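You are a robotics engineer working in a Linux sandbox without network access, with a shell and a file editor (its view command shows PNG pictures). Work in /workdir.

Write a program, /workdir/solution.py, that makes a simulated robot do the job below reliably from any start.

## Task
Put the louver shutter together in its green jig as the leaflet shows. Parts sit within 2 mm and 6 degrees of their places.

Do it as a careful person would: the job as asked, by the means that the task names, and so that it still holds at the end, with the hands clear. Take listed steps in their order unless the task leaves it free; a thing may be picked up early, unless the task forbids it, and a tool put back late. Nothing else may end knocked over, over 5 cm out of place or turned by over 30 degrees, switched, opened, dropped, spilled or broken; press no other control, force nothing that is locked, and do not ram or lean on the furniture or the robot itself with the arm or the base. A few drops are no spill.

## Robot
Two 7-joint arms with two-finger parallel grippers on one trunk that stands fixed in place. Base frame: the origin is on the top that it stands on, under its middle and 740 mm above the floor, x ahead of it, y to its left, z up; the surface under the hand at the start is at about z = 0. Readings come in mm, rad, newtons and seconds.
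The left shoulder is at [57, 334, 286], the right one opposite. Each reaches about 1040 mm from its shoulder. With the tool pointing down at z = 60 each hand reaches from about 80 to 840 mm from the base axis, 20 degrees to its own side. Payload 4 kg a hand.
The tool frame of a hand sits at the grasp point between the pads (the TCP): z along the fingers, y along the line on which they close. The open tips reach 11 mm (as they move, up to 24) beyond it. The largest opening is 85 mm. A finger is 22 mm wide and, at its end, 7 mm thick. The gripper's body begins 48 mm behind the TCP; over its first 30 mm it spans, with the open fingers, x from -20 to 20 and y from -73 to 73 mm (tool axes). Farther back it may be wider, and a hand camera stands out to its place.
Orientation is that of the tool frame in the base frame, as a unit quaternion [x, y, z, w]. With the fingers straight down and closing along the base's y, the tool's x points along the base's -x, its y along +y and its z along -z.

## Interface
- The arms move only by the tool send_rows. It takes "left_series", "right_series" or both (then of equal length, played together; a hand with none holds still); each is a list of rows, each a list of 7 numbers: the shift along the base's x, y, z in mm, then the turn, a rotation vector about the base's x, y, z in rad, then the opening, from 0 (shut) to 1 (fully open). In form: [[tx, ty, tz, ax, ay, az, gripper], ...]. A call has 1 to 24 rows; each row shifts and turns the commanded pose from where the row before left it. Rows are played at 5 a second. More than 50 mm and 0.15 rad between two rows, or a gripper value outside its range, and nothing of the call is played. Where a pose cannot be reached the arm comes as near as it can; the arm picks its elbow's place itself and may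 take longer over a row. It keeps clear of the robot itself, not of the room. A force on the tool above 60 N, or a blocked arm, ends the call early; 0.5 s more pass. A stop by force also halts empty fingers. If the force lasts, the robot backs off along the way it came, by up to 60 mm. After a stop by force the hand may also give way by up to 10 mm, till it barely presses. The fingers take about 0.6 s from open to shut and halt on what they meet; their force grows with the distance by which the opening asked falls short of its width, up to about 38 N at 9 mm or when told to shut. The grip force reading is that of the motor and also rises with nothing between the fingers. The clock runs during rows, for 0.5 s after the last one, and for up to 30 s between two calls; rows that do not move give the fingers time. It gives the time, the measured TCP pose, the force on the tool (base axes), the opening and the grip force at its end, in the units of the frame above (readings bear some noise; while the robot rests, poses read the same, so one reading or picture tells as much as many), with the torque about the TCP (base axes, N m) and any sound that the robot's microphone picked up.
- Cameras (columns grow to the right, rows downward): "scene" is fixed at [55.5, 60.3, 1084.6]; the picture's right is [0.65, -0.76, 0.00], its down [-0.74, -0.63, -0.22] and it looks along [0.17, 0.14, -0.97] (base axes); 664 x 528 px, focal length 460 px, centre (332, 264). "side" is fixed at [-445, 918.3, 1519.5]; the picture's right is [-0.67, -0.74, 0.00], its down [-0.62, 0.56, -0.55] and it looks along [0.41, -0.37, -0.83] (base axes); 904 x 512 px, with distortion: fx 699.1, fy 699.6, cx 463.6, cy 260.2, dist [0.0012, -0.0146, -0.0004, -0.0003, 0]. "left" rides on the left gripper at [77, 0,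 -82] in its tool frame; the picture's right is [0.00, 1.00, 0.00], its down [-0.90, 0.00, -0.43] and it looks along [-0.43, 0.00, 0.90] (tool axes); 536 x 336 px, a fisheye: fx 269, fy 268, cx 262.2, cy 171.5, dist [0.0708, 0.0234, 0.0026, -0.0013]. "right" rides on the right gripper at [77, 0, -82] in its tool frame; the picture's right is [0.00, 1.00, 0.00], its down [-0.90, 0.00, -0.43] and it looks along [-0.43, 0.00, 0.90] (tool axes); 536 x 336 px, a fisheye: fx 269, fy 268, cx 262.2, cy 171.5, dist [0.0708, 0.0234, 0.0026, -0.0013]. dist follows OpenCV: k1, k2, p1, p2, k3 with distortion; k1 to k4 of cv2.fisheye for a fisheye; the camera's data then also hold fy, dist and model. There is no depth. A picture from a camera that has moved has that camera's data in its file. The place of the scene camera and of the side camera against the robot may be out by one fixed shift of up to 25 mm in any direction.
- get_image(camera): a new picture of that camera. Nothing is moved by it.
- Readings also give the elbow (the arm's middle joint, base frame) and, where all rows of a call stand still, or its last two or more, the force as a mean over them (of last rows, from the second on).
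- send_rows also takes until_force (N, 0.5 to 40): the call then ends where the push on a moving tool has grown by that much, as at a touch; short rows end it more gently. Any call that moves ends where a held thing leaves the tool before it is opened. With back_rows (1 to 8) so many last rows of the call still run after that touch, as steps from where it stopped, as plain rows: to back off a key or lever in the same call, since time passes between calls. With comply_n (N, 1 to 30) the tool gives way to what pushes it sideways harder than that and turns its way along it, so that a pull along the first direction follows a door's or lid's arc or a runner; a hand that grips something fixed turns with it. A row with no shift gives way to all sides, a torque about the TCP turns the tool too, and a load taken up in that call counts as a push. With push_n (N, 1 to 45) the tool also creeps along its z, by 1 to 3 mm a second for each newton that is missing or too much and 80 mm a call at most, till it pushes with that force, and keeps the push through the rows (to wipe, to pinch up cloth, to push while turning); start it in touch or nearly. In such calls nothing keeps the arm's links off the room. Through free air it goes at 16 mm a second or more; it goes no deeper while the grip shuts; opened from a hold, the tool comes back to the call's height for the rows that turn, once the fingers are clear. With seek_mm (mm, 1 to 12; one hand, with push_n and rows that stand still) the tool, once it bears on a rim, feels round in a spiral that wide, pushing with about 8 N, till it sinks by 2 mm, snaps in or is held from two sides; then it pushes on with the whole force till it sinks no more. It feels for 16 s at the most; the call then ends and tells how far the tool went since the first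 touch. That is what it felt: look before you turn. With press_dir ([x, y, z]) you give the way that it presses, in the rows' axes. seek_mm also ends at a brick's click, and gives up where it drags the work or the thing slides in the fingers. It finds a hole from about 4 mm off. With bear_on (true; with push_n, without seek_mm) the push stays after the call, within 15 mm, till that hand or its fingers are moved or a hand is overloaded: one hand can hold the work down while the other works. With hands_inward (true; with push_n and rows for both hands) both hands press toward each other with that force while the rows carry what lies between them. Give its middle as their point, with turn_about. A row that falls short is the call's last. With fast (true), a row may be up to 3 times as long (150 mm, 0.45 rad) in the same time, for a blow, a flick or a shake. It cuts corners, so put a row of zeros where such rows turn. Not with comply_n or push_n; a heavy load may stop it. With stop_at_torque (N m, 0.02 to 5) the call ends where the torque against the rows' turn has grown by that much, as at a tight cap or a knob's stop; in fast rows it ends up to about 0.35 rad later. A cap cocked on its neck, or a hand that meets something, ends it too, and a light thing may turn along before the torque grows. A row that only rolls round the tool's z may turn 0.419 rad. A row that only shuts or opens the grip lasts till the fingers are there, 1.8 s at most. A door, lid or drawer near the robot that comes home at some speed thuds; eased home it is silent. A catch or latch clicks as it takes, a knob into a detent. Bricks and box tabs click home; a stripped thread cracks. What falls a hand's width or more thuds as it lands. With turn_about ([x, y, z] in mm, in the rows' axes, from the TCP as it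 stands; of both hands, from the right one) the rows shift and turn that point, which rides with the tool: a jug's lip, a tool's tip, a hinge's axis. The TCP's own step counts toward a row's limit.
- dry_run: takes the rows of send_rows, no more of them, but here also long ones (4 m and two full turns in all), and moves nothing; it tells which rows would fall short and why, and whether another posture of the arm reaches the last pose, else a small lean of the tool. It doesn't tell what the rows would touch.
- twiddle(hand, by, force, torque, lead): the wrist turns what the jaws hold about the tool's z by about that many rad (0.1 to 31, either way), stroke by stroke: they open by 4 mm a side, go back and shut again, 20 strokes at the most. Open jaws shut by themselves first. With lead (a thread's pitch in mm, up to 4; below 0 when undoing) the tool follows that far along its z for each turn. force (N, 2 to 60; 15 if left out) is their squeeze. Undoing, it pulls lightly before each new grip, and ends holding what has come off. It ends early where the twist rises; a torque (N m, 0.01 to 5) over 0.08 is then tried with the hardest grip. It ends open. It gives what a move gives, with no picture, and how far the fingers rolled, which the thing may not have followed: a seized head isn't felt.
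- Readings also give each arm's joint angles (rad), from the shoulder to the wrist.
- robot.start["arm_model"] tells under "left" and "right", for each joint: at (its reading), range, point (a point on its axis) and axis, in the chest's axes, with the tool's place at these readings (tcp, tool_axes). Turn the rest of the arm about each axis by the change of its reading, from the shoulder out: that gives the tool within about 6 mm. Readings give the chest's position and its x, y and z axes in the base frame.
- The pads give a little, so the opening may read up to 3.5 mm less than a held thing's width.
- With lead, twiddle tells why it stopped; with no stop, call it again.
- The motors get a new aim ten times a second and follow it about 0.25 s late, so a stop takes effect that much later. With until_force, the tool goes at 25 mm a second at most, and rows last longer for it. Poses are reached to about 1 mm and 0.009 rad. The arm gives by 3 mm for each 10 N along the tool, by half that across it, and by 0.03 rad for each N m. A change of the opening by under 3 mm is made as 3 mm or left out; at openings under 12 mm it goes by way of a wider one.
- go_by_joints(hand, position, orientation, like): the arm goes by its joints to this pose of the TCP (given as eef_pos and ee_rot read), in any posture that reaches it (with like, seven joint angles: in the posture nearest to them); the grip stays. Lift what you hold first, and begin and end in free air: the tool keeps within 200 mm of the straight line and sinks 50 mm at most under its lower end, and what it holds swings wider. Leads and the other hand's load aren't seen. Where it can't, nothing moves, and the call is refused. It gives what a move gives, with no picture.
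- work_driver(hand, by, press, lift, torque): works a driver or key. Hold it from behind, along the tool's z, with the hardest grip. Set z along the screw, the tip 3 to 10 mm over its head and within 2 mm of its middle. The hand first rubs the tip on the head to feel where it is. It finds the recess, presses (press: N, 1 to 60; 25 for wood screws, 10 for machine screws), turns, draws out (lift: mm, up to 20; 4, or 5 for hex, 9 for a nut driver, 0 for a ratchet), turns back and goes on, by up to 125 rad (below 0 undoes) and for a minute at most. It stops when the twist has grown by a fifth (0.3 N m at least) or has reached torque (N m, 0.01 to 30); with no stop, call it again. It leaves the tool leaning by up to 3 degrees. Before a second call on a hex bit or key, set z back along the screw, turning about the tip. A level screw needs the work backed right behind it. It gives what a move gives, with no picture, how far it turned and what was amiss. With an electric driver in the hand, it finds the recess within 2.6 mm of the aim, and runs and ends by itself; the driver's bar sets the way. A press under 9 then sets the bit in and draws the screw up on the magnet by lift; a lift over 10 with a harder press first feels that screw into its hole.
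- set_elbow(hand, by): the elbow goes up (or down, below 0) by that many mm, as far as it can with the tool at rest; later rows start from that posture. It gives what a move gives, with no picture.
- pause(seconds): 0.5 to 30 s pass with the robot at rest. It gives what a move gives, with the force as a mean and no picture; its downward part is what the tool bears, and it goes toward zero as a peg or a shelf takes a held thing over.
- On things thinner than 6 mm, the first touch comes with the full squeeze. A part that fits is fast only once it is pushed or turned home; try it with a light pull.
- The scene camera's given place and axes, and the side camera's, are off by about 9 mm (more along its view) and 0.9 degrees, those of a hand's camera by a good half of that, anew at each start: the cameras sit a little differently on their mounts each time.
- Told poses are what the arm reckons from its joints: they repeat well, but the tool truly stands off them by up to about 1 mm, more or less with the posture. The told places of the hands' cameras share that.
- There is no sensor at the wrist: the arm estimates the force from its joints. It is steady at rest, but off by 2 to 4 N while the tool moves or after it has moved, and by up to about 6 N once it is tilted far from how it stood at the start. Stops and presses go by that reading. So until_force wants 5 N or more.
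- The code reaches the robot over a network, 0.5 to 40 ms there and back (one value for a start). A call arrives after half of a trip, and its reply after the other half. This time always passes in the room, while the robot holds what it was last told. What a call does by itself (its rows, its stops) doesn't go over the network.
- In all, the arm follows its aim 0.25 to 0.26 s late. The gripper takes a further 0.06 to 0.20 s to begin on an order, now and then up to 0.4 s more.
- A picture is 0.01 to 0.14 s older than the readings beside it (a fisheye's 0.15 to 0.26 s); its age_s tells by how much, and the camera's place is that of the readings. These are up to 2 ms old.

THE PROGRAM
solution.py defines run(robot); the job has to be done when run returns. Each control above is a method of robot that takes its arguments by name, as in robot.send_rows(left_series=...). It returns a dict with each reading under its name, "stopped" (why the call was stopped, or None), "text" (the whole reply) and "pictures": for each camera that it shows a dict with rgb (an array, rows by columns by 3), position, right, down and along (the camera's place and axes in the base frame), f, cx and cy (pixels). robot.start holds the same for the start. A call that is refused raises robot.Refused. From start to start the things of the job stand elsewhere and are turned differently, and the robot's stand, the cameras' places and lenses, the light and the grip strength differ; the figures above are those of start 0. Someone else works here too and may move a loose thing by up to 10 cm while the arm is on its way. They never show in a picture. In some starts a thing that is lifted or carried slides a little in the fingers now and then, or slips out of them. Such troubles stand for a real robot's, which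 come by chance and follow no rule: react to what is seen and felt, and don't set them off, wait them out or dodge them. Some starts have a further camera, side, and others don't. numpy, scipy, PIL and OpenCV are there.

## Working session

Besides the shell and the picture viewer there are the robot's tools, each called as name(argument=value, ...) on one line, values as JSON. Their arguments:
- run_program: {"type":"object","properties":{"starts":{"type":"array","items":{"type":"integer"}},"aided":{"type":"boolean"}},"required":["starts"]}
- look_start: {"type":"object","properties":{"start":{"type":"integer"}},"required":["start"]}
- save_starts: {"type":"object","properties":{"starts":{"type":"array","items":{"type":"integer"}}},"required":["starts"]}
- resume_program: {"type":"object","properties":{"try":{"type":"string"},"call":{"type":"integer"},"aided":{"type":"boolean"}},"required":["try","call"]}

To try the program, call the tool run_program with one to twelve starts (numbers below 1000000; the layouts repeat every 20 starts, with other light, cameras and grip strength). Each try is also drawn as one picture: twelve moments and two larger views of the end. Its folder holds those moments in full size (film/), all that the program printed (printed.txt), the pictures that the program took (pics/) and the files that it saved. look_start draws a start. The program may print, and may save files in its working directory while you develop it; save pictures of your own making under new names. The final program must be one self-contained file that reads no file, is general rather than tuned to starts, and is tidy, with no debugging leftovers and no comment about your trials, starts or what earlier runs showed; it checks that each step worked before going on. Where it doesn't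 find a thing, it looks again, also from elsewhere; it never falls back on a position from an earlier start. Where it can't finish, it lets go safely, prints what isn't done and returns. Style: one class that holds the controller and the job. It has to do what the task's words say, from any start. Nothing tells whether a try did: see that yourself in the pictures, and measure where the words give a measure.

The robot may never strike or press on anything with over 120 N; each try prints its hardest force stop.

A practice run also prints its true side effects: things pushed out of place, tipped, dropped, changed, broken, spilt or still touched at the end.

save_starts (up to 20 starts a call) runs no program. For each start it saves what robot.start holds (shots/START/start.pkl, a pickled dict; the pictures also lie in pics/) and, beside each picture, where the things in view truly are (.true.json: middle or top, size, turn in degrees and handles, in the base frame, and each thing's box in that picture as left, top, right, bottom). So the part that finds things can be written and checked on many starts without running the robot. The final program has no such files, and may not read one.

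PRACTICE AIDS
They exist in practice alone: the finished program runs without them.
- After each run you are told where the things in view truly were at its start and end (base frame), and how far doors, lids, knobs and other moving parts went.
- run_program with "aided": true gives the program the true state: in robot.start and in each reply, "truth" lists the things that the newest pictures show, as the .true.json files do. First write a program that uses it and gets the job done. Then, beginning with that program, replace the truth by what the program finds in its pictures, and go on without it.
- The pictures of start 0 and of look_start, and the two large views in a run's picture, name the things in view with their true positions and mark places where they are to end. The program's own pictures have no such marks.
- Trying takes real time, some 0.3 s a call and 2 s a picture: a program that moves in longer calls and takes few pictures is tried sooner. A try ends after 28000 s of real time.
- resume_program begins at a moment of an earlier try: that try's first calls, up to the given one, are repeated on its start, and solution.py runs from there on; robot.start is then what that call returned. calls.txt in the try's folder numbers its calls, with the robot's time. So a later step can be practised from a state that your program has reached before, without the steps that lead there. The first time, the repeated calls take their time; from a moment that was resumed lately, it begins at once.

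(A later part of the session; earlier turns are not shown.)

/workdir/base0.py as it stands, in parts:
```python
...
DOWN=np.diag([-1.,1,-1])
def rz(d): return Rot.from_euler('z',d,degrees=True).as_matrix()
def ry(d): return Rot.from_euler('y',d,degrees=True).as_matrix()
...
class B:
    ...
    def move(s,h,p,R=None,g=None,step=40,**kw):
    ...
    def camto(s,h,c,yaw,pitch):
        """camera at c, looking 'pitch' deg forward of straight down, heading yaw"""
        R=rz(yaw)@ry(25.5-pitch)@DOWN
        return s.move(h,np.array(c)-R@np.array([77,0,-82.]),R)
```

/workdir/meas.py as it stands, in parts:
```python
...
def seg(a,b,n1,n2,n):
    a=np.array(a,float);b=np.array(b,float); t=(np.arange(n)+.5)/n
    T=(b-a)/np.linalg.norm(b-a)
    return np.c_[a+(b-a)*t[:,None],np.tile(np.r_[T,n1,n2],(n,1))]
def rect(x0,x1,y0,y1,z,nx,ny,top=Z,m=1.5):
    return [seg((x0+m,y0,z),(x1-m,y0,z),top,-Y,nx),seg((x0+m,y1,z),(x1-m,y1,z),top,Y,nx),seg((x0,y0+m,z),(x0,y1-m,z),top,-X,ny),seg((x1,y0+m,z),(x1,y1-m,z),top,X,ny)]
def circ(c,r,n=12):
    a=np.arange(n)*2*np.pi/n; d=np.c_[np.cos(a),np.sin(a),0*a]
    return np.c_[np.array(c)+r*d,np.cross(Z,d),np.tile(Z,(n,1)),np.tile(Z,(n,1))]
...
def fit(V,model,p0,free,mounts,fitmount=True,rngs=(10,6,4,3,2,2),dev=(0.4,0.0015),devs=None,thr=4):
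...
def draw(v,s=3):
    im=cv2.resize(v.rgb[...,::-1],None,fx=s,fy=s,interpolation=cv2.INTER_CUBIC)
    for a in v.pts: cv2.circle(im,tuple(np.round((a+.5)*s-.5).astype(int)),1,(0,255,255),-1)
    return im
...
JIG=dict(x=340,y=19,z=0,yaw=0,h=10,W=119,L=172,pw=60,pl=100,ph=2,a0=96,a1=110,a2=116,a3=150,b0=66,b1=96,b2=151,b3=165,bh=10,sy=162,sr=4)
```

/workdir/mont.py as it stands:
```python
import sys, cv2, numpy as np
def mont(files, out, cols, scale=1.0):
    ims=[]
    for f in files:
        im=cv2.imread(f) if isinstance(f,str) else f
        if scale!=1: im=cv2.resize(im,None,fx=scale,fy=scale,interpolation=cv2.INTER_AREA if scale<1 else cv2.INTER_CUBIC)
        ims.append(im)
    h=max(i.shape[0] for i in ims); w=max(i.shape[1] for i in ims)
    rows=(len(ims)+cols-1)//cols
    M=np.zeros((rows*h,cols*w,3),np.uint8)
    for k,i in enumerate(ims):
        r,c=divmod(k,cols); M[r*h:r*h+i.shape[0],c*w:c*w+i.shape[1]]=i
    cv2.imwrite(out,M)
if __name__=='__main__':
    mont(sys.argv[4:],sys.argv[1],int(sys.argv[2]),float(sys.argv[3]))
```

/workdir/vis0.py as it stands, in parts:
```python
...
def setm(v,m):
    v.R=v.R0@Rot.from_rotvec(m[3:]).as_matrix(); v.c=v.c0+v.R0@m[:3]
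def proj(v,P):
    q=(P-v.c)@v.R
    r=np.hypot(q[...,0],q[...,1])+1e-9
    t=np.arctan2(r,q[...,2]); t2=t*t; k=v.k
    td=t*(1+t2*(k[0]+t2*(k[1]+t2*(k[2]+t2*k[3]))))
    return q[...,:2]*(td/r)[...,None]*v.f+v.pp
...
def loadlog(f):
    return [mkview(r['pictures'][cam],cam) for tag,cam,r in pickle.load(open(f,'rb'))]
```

View /workdir/v/a.jpg

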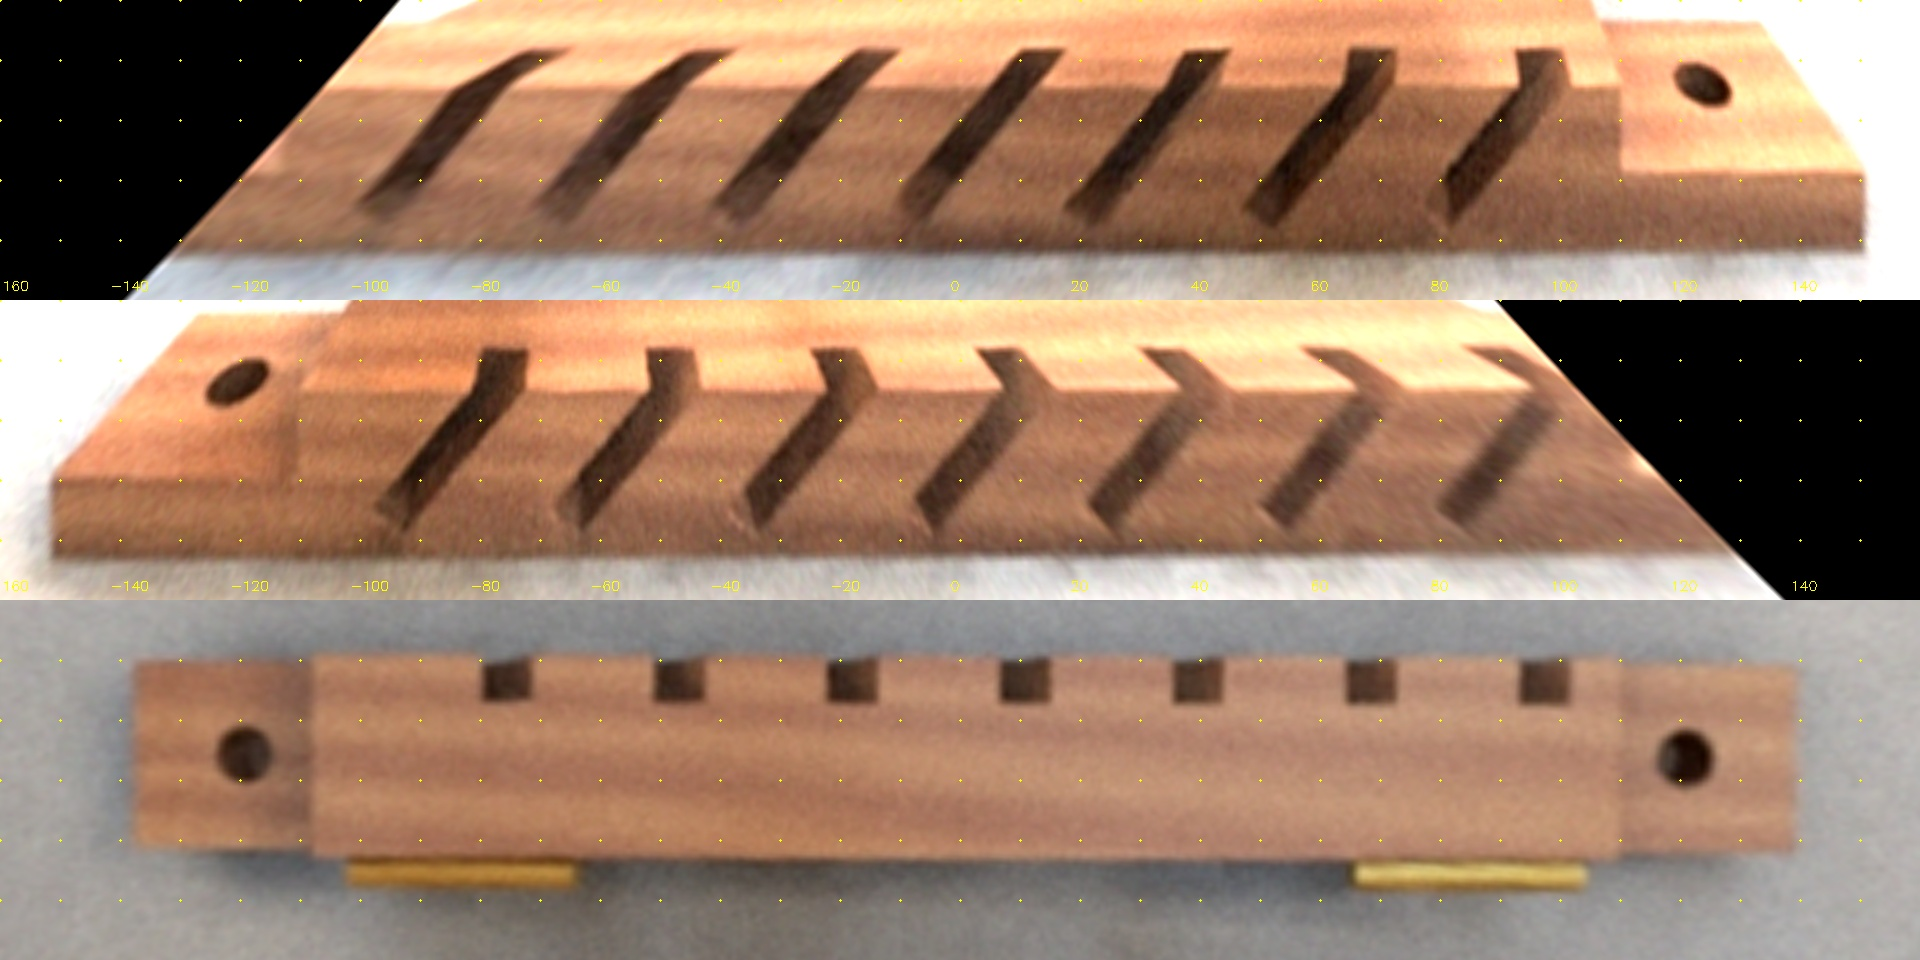

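```bash
cd /workdir; cat >> meas.py <<'E'
def stile(p,side=1):
    L,w,H,h,l=p['L'],p['w'],p['H'],p['h'],p['l']; E=[]; S=side*Y
    E+=[seg((-l+1,-side*w,H),(l-1,-side*w,H),Z,-S,24),seg((-L+1,w,0),(L-1,w,0),-Z,Y,24),seg((-L+1,-w,0),(L-1,-w,0),-Z,-Y,24)]
    for s in (-1,1):
        E+=[seg((s*l,-w+1,H),(s*l,w-1,H),Z,s*X,8),seg((s*L,-w+1,h),(s*L,w-1,h),Z,s*X,8),seg((s*L,-w+1,0),(s*L,w-1,0),-Z,s*X,8),circ((s*p['hx'],0,h),p['hr'],16)]
        for q in (-1,1):
            E+=[seg((s*(l+2),q*w,h),(s*(L-1),q*w,h),Z,q*Y,8),seg((s*L,q*w,1),(s*L,q*w,h-1),s*X,q*Y,3),seg((s*l,q*w,h+1),(s*l,q*w,H-1),s*X,q*Y,3)]
    tn=np.tan(np.radians(p['ang'])); a=p['sw']/2
    for k in range(-3,4):
        c=p['s0']+k*p['pitch']; yb=side*(w-p['sd'])
        E+=[seg((c-a,yb+side,H),(c-a,side*(w-1),H),Z,Z,3),seg((c+a,yb+side,H),(c+a,side*(w-1),H),Z,Z,3),seg((c-a+1,yb,H),(c+a-1,yb,H),Z,Z,3)]
        if k<3: E.append(seg((c+a+1,side*w,H),(c-a-1+p['pitch'],side*w,H),Z,S,4))
        for e in (-a,a): E.append(seg((c+e-2*tn,side*w,H-2),(c+e-17*tn,side*w,H-17),S,S,5))
    return np.concatenate(E),[((-L,-w,0),(L,w,h)),((-l,-w,0),(l,w,H))]
STILE=dict(z=0,L=150,w=17,H=28,h=14,l=110,hx=130,hr=5,ang=40,sw=8.5,s0=10.7,pitch=29,sd=8)
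def rail(p):
    L,w,H,h,l=p['L'],p['w'],p['H'],p['h'],p['l']
    E=rect(-L,L,-w,w,H,24,8)+rect(-l,l,-w,w,0,16,8,top=-Z)
    for s in (-1,1):
        E+=[circ((s*p['hx'],0,H),p['hr'],16),seg((s*L,-w+1,h),(s*L,w-1,h),-Z,s*X,8)]
        for q in (-1,1):
            E+=[seg((s*(l+2),q*w,h),(s*(L-1),q*w,h),-Z,q*Y,8),seg((s*L,q*w,h+1),(s*L,q*w,H-1),s*X,q*Y,3),seg((s*l,q*w,1),(s*l,q*w,h-1),s*X,q*Y,3)]
    return np.concatenate(E),[((-L,-w,h),(L,w,H)),((-l,-w,0),(l,w,H))]
RAIL=dict(z=0,L=95,w=20,H=28,h=14,l=61,hx=78,hr=5)
def cover(p):
    L,w,H=p['L'],p['w'],p['H']
    E=rect(-L,L,-w,w,H,30,8)+rect(-L,L,-w,w,0,30,8,top=-Z)+[circ((s*p['hx'],0,H),p['hr'],16) for s in (-1,1)]
    return np.concatenate(E),[((-L,-w,0),(L,w,H))]
COVER=dict(z=0,L=150,w=17,H=9,hx=130,hr=5)
def rack(p):
    E=[];B=[]
    for k in range(-3,4):
        c=k*p['pitch']; E+=rect(-p['L'],p['L'],c-p['t'],c+p['t'],p['H'],16,2,m=1)+rect(-p['L'],p['L'],c-p['t'],c+p['t'],p['b'],16,2,top=-Z,m=1)
        B.append(((-p['L'],c-p['t'],p['b']),(p['L'],c+p['t'],p['H'])))
    E+=rect(-p['rw'],p['rw'],-p['rl'],p['rl'],p['rh'],8,50); B.append(((-p['rw'],-p['rl'],0),(p['rw'],p['rl'],p['rh'])))
    return np.concatenate(E),B
RACK=dict(z=0,pitch=28,L=68.5,t=3,H=35,b=9,rw=25,rl=105,rh=18)
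E
cat > m3.py <<'E'
from meas import *
from mont import mont
import io,contextlib
V=loadlog('runs/004_start3/log.pkl'); pj,mounts=pickle.load(open('jig.pkl','rb'))
out=[]
def go(name,idx,model,p,show,fixed=('z',)):
    W=[V[i] for i in idx]
    with contextlib.redirect_stdout(io.StringIO()) as o:
        p,D=fit(W,model,p,['x','y','yaw','z'],mounts,False,rngs=(7,5,3),dev=(.2,.0005))
        p,D=fit(W,model,p,list(p),mounts,False,rngs=(3,2,2),dev=(.3,.0007))
    print(name,o.getvalue().split('\n')[-2],{k:round(float(x),2) for k,x in p.items()}); out.append(draw(V[show],1.8))
go('hinge',[8,9,10,11,12,13,14,16,17],stile,dict(STILE,x=335,y=254,yaw=-177),11)
go('plain',[8,9,15,16,17],lambda p:stile(p,-1),dict(STILE,x=306,y=343,yaw=178),17)
go('rail',[25,26,27,28],rail,dict(RAIL,x=445,y=-295,yaw=91),26)
go('cover',[15,16,17,8],cover,dict(COVER,x=308,y=415,yaw=1),15)
go('rack',[24,25,26,27,19],rack,dict(RACK,x=302,y=-310,yaw=0),25)
out.append(draw(V[27],1.8))
mont(out,'v/a.jpg',2)
E
time python3 m3.py
```

```text
hinge 2 2007 med 0.127 {'z': -0.1, 'L': 149.4, 'w': 16.89, 'H': 27.46, 'h': 13.41, 'l': 109.23, 'hx': 129.63, 'hr': 4.85, 'ang': 40.5, 'sw': 8.43, 's0': 9.93, 'pitch': 28.91, 'sd': 7.81, 'x': 334.53, 'y': 254.17, 'yaw': -177.14}
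plain 2 1016 med 0.122 {'z': -0.98, 'L': 150.35, 'w': 17.0, 'H': 27.25, 'h': 13.2, 'l': 110.04, 'hx': 130.49, 'hr': 4.81, 'ang': 40.7, 'sw': 8.48, 's0': 9.92, 'pitch': 29.11, 'sd': 8.02, 'x': 305.03, 'y': 342.66, 'yaw': 177.58}
rail 2 312 med 0.083 {'z': -0.54, 'L': 94.95, 'w': 19.96, 'H': 27.19, 'h': 14.05, 'l': 60.57, 'hx': 78.12, 'hr': 5.32, 'x': 444.51, 'y': -295.16, 'yaw': 91.0}
cover 2 323 med 0.103 {'z': 0.28, 'L': 150.14, 'w': 17.02, 'H': 7.45, 'hx': 130.3, 'hr': 5.35, 'x': 307.59, 'y': 414.71, 'yaw': 1.19}
rack 2 1235 med 0.103 {'z': -1.25, 'pitch': 28.02, 'L': 68.28, 't': 2.82, 'H': 34.49, 'b': 10.08, 'rw': 24.94, 'rl': 107.52, 'rh': 17.85, 'x': 301.64, 'y': -310.17, 'yaw': -0.01}
real	0m15.275s
user	0m24.413s
sys	0m0.240s
```

View /workdir/v/a.jpg

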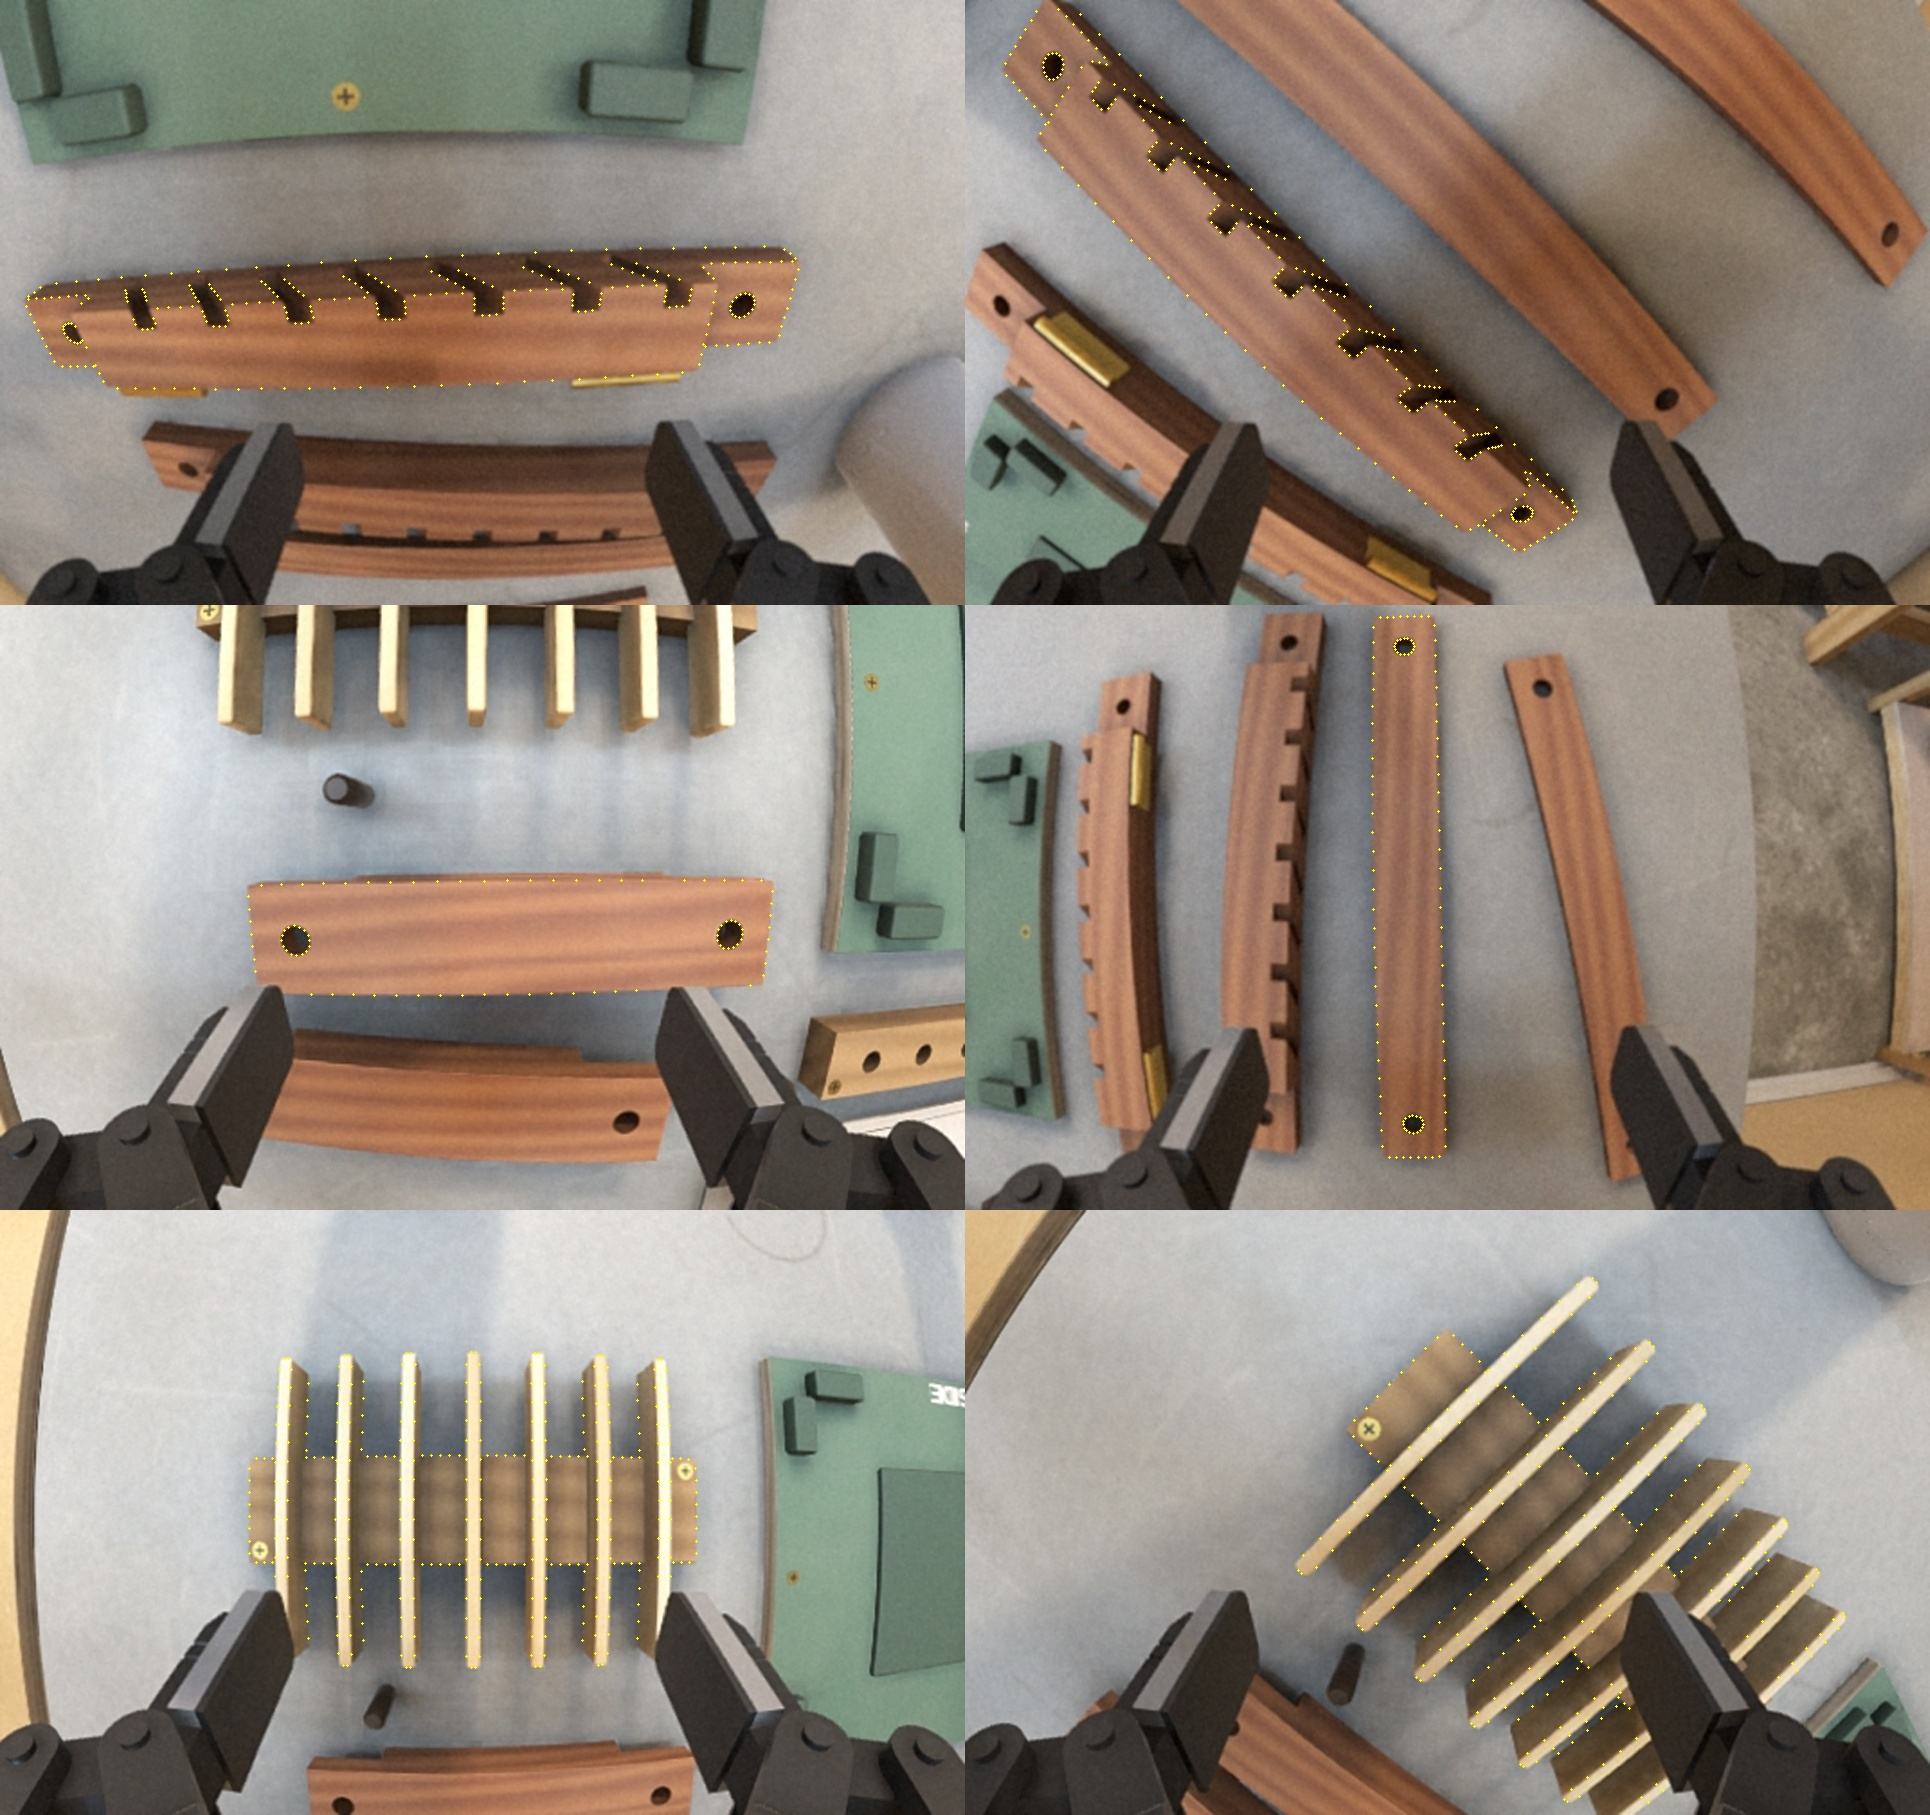

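```bash
cd /workdir; cat base0.py > solution.py; cat >> solution.py <<'E'
def run(robot):
    b=B(robot)
    def still(h,g=None):
        if g is not None: b.g[h]=g
        b.last=robot.send_rows(**{h+'_series':[[0,0,0,0,0,0,b.g[h]]]*3})
    def pic(h,tag):
        b.pic(h,tag); b.log[-1][2]['read']={k:v for k,v in b.last.items() if k!='truth'}
    def shot(h,c,yaw,pitch,tag):
        b.camto(h,c,yaw,pitch); still(h); pic(h,tag)
    b.move('right',[400,-400,300],DOWN)
    for c,y,p in [([330,20,330],0,0),([330,140,250],-45,10),([330,-100,250],45,10),([330,-130,200],90,25),([450,20,450],0,20),([480,250,450],0,10),([450,-60,250],0,15),([500,140,170],0,0),([440,140,140],0,30)]:
        shot('left',c,y,p,'cal')
    b.move('left',[400,400,300],DOWN)
    for c,y,p in [([330,20,330],0,0),([330,140,250],-45,10),([330,-100,250],45,10),([330,130,200],-90,25),([560,-330,430],0,10),([580,-330,300],30,20)]:
        shot('right',c,y,p,'cal')
    b.move('right',[350,-100,220],rz(-90)@DOWN)
    R=rz(-90)@ry(25.5-80)@DOWN
    p=np.array([350,230,330])-R@np.array([77,0,-82.])
    try:
        b.last=robot.go_by_joints(hand='left',position=list(p),orientation=list(Rot.from_matrix(R).as_quat())); print(b.last['text'])
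    except robot.Refused as e: print('refused',e)
    for g in (1,.55,.15,0):
        still('right',g); still('right'); pic('left','grip'); pic('right','own')
    b.move('right',[350,-100,220],rz(-180)@DOWN); still('right'); pic('left','grip')
    b.move('right',[350,-100,220],rz(0)@DOWN@np.eye(3)) if 0 else None
    b.move('right',[200,-100,40],rz(-180)@DOWN)
    for g in (0,.15,.4,.55,.8,1):
        still('right',g); still('right')
        b.last=robot.send_rows(right_series=[[0,0,-1.5,0,0,0,g]]*24,until_force=6); r=b.last
        print('touch',g,r['right_width'],r['right_eef_pos'],r['right_ft_force'],r['stopped'],r['t'])
        if g==0: print(r['text'])
        still('right'); r=b.last; print('   after',r['right_eef_pos'],r['right_ft_force'])
        b.last=r=robot.send_rows(right_series=[[0,0,15,0,0,0,g]]); print('   +15',r['right_eef_pos'],r['right_ft_force'])
    pickle.dump(b.log,open('log.pkl','wb'))
E
```

```text
(no output)
```

run_program(starts=[3], aided=true)

```text
start 3: the program ran to its end; ended at 136 s after 99 calls; force stops 0; side effects: none; picture: runs/006_start3/film.png
truly, at the start (base frame, mm): hinge stile middle [335.0, 257.0, 14.0], turned -177.0 degrees; plain stile middle [306.0, 343.0, 14.0], turned 178.0 degrees; shutter rail middle [445.0, -295.0, 14.0], turned 1.0 degrees; cover strip middle [308.0, 415.0, 5.0], turned 1.0 degrees; shutter rail middle [515.0, -327.0, 14.0], turned -3.0 degrees; cover strip middle [330.0, 515.0, 5.0], turned 12.0 degrees; corner peg middle [515.0, 141.0, 19.0], turned -10.0 degrees; corner peg middle [654.0, -231.0, 19.0], turned -62.0 degrees; corner peg middle [507.0, -185.0, 19.0], turned 98.0 degrees; corner peg middle [395.0, -353.0, 19.0], turned 39.0 degrees; louver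 slat middle [302.0, -226.0, 22.0], turned -90.0 degrees; louver slat middle [302.0, -254.0, 22.0], turned -90.0 degrees; louver slat middle [302.0, -282.0, 22.0], turned -90.0 degrees; louver slat middle [302.0, -310.0, 22.0], turned -90.0 degrees; louver slat middle [302.0, -338.0, 22.0], turned -90.0 degrees; louver slat middle [302.0, -366.0, 22.0], turned -90.0 degrees
truly, at the end (base frame, mm): hinge stile middle [335.0, 257.0, 14.0], turned -177.0 degrees; plain stile middle [306.0, 343.0, 14.0], turned 178.0 degrees; shutter rail middle [445.0, -295.0, 14.0], turned 1.0 degrees; cover strip middle [308.0, 415.0, 5.0], turned 1.0 degrees; shutter rail middle [515.0, -327.0, 14.0], turned -3.0 degrees; cover strip middle [330.0, 515.0, 5.0], turned 12.0 degrees; corner peg middle [515.0, 141.0, 19.0], turned -10.0 degrees; corner peg middle [654.0, -231.0, 19.0], turned -62.0 degrees; corner peg middle [507.0, -185.0, 19.0], turned 98.0 degrees; corner peg middle [395.0, -353.0, 19.0], turned 39.0 degrees; louver slat middle [302.0, -226.0, 22.0], turned -90.0 degrees; louver slat middle [302.0, -254.0, 22.0], turned -90.0 degrees; louver slat middle [302.0, -282.0, 22.0], turned -90.0 degrees; louver slat middle [302.0, -310.0, 22.0], turned -90.0 degrees; louver slat middle [302.0, -338.0, 22.0], turned -90.0 degrees; louver slat middle [302.0, -366.0, 22.0], turned -90.0 degrees
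_force: [-0.4, 0.4, 0.6]
left_torque: [-0.04, 0.02, 0.17]
left_width: 85.2
left_grip_force: 0.1
left_joint angles: [-0.136, 0.08, 0.007, 2.101, -0.981, 1.326, -0.986]
left_elbow: [93.1, 340.1, 705.0]
right_eef_pos: [199.8, -100.3, 23.8]
right_ee_rot: [1.0, 0.0, 0.001, 0.002]
right_ft_force: [0.0, 1.2, 2.5]
right_torque: [-0.27, -0.05, -0.02]
right_width: 0.0
right_grip_force: 17.1
right_joint angles: [0.873, 0.565, -0.197, 2.428, 0.599, 0.192, -1.63]
right_elbow: [208.0, -161.0, 642.0]
right joints allow a turn about the tool's z of: [3.316, -5.585]
chest position: [0.2, 0.1, 285.7]
chest axes: [[1.0, 0.0, 0.0], [0.0, 1.0, 0.0], [0.0, 0.0, 1.0]]
stopped in row 13 (right hand): the force on the tool changed by as much as was asked; the commanded pose now lies on the row's line, as far along as the tool got
   after [199.9, -100.1, 23.9] [-0.2, 1.1, 2.0]
   +15 [199.9, -100.1, 39.3] [-0.2, 1.1, -2.1]
touch 0.15 12.8 [200.0, -100.3, 24.5] [0.2, -0.1, 1.9] stopped in row 12 (right hand): the force on the tool changed by as much as was asked; the commanded pose now lies on the row's line, as far along as the tool got 102.8
   after [200.0, -100.2, 24.5] [-0.1, -0.1, 1.5]
   +15 [200.0, -100.1, 39.7] [-0.4, 1.1, -0.3]
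touch 0.4 34.0 [199.6, -100.1, 23.1] [-0.3, 0.2, 1.7] stopped in row 13 (right hand): the force on the tool changed by as much as was asked; the commanded pose now lies on the row's line, as far along as the tool got 110.4
   after [199.7, -100.0, 23.1] [-0.4, 0.2, 1.4]
   +15 [200.1, -100.3, 38.8] [-0.8, 0.7, -1.5]
touch 0.55 46.8 [199.4, -100.7, 21.6] [0.2, 0.9, 1.4] stopped in row 13 (right hand): the force on the tool changed by as much as was asked; the commanded pose now lies on the row's line, as far along as the tool got 117.9
   after [199.6, -100.4, 21.6] [0.3, 1.0, 1.2]
   +15 [199.0, -100.3, 36.5] [-0.3, 1.0, -0.5]
touch 0.8 68.0 [199.5, -100.6, 17.1] [-1.1, 0.6, 1.3] stopped in row 15 (right hand): the force on the tool changed by as much as was asked; the commanded pose now lies on the row's line, as far along as the tool got 126.0
   after [199.5, -100.5, 17.2] [-0.9, 0.5, 1.0]
   +15 [199.3, -100.3, 32.7] [-1.6, 0.5, -1.6]
touch 1 85.2 [199.4, -100.1, 10.8] [-1.2, 0.8, 3.2] stopped in row 17 (right hand): the force on the tool changed by as much as was asked; the commanded pose now lies on the row's line, as far along as the tool got 134.1
   after [199.5, -100.1, 10.9] [-1.4, 0.8, 3.1]
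   +15 [199.4, -100.6, 26.3] [0.5, 1.7, -1.9]
```

```bash
cd /workdir; cat > m4.py <<'E'
from meas import *
from mont import mont
import io,contextlib
log=pickle.load(open('runs/006_start3/log.pkl','rb'))
V=loadlog('runs/006_start3/log.pkl'); pj,mounts=pickle.load(open('jig.pkl','rb'))
V4=loadlog('runs/004_start3/log.pkl')
J=V[:4]+V[9:13]+V4[:8]+V4[18:24]
with contextlib.redirect_stdout(io.StringIO()) as o:
    p,D=fit(J,jig,pj,[k for k in JIG if k not in('z',)],mounts,rngs=(3,2,2))
print({k:round(float(x),2) for k,x in p.items()},mounts)
pickle.dump((p,mounts),open('jig2.pkl','wb'))
for v in V: setm(v,mounts[v.hand])
def toolplane(v,read,a,b,o,ra,rb,s):
    R=Rot.from_quat(read['right_ee_rot']).as_matrix(); t=np.array(read['right_eef_pos'])
    A,Bb=np.meshgrid(np.arange(*ra,1/s),np.arange(*rb,1/s))
    uv=proj(v,(o+A[...,None]*a+Bb[...,None]*b)@R.T+t).astype(np.float32)
    im=cv2.remap(v.rgb,uv[...,0],uv[...,1],cv2.INTER_CUBIC)[...,::-1]; im=(255*(im/255)**.6).astype(np.uint8)
    for x in range(ra[0],ra[1],10):
        for y in range(rb[0],rb[1],10): cv2.circle(im,(int((x-ra[0])*s),int((y-rb[0])*s)),1,(0,0,255) if x*y==0 else (0,255,255),-1)
    for y in range(rb[0],rb[1],20): cv2.putText(im,str(y),(0,int((y-rb[0])*s)+4),0,.4,(0,0,255),1)
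    return im
ims=[toolplane(V[i],log[i][2]['read'],Y,Z,X*0,(-90,90),(-180,40),3.2) for i in (15,17,19,21)]+[toolplane(V[23],log[23][2]['read'],X,Z,X*0,(-60,120),(-180,40),3.2),V[23].rgb[...,::-1]]
mont(ims,'v/a.jpg',3)
mont([V[i].rgb[...,::-1] for i in (4,5,6,7,8,13,14,18,20)],'v/b.jpg',3,1.2)
E
time python3 m4.py
```

```text
{'x': 336.98, 'y': 20.0, 'z': 0.0, 'yaw': -0.04, 'h': 13.15, 'W': 119.04, 'L': 172.13, 'pw': 61.15, 'pl': 100.51, 'ph': 2.38, 'a0': 96.0, 'a1': 111.1, 'a2': 116.09, 'a3': 150.32, 'b0': 65.43, 'b1': 94.81, 'b2': 151.3, 'b3': 164.59, 'bh': 9.64, 'sy': 161.33, 'sr': 4.05} {'left': array([-1.48535050e+00, -3.84443690e+00,  4.09708238e+00, -1.74717689e-03,
        8.04397770e-03,  1.53327605e-04]), 'right': array([-1.36067515e-01,  6.20188727e+00,  9.82236108e+00, -4.48336691e-03,
        2.19113497e-03, -5.83064989e-03])}
real	0m13.748s
user	0m18.701s
sys	0m0.224s
```

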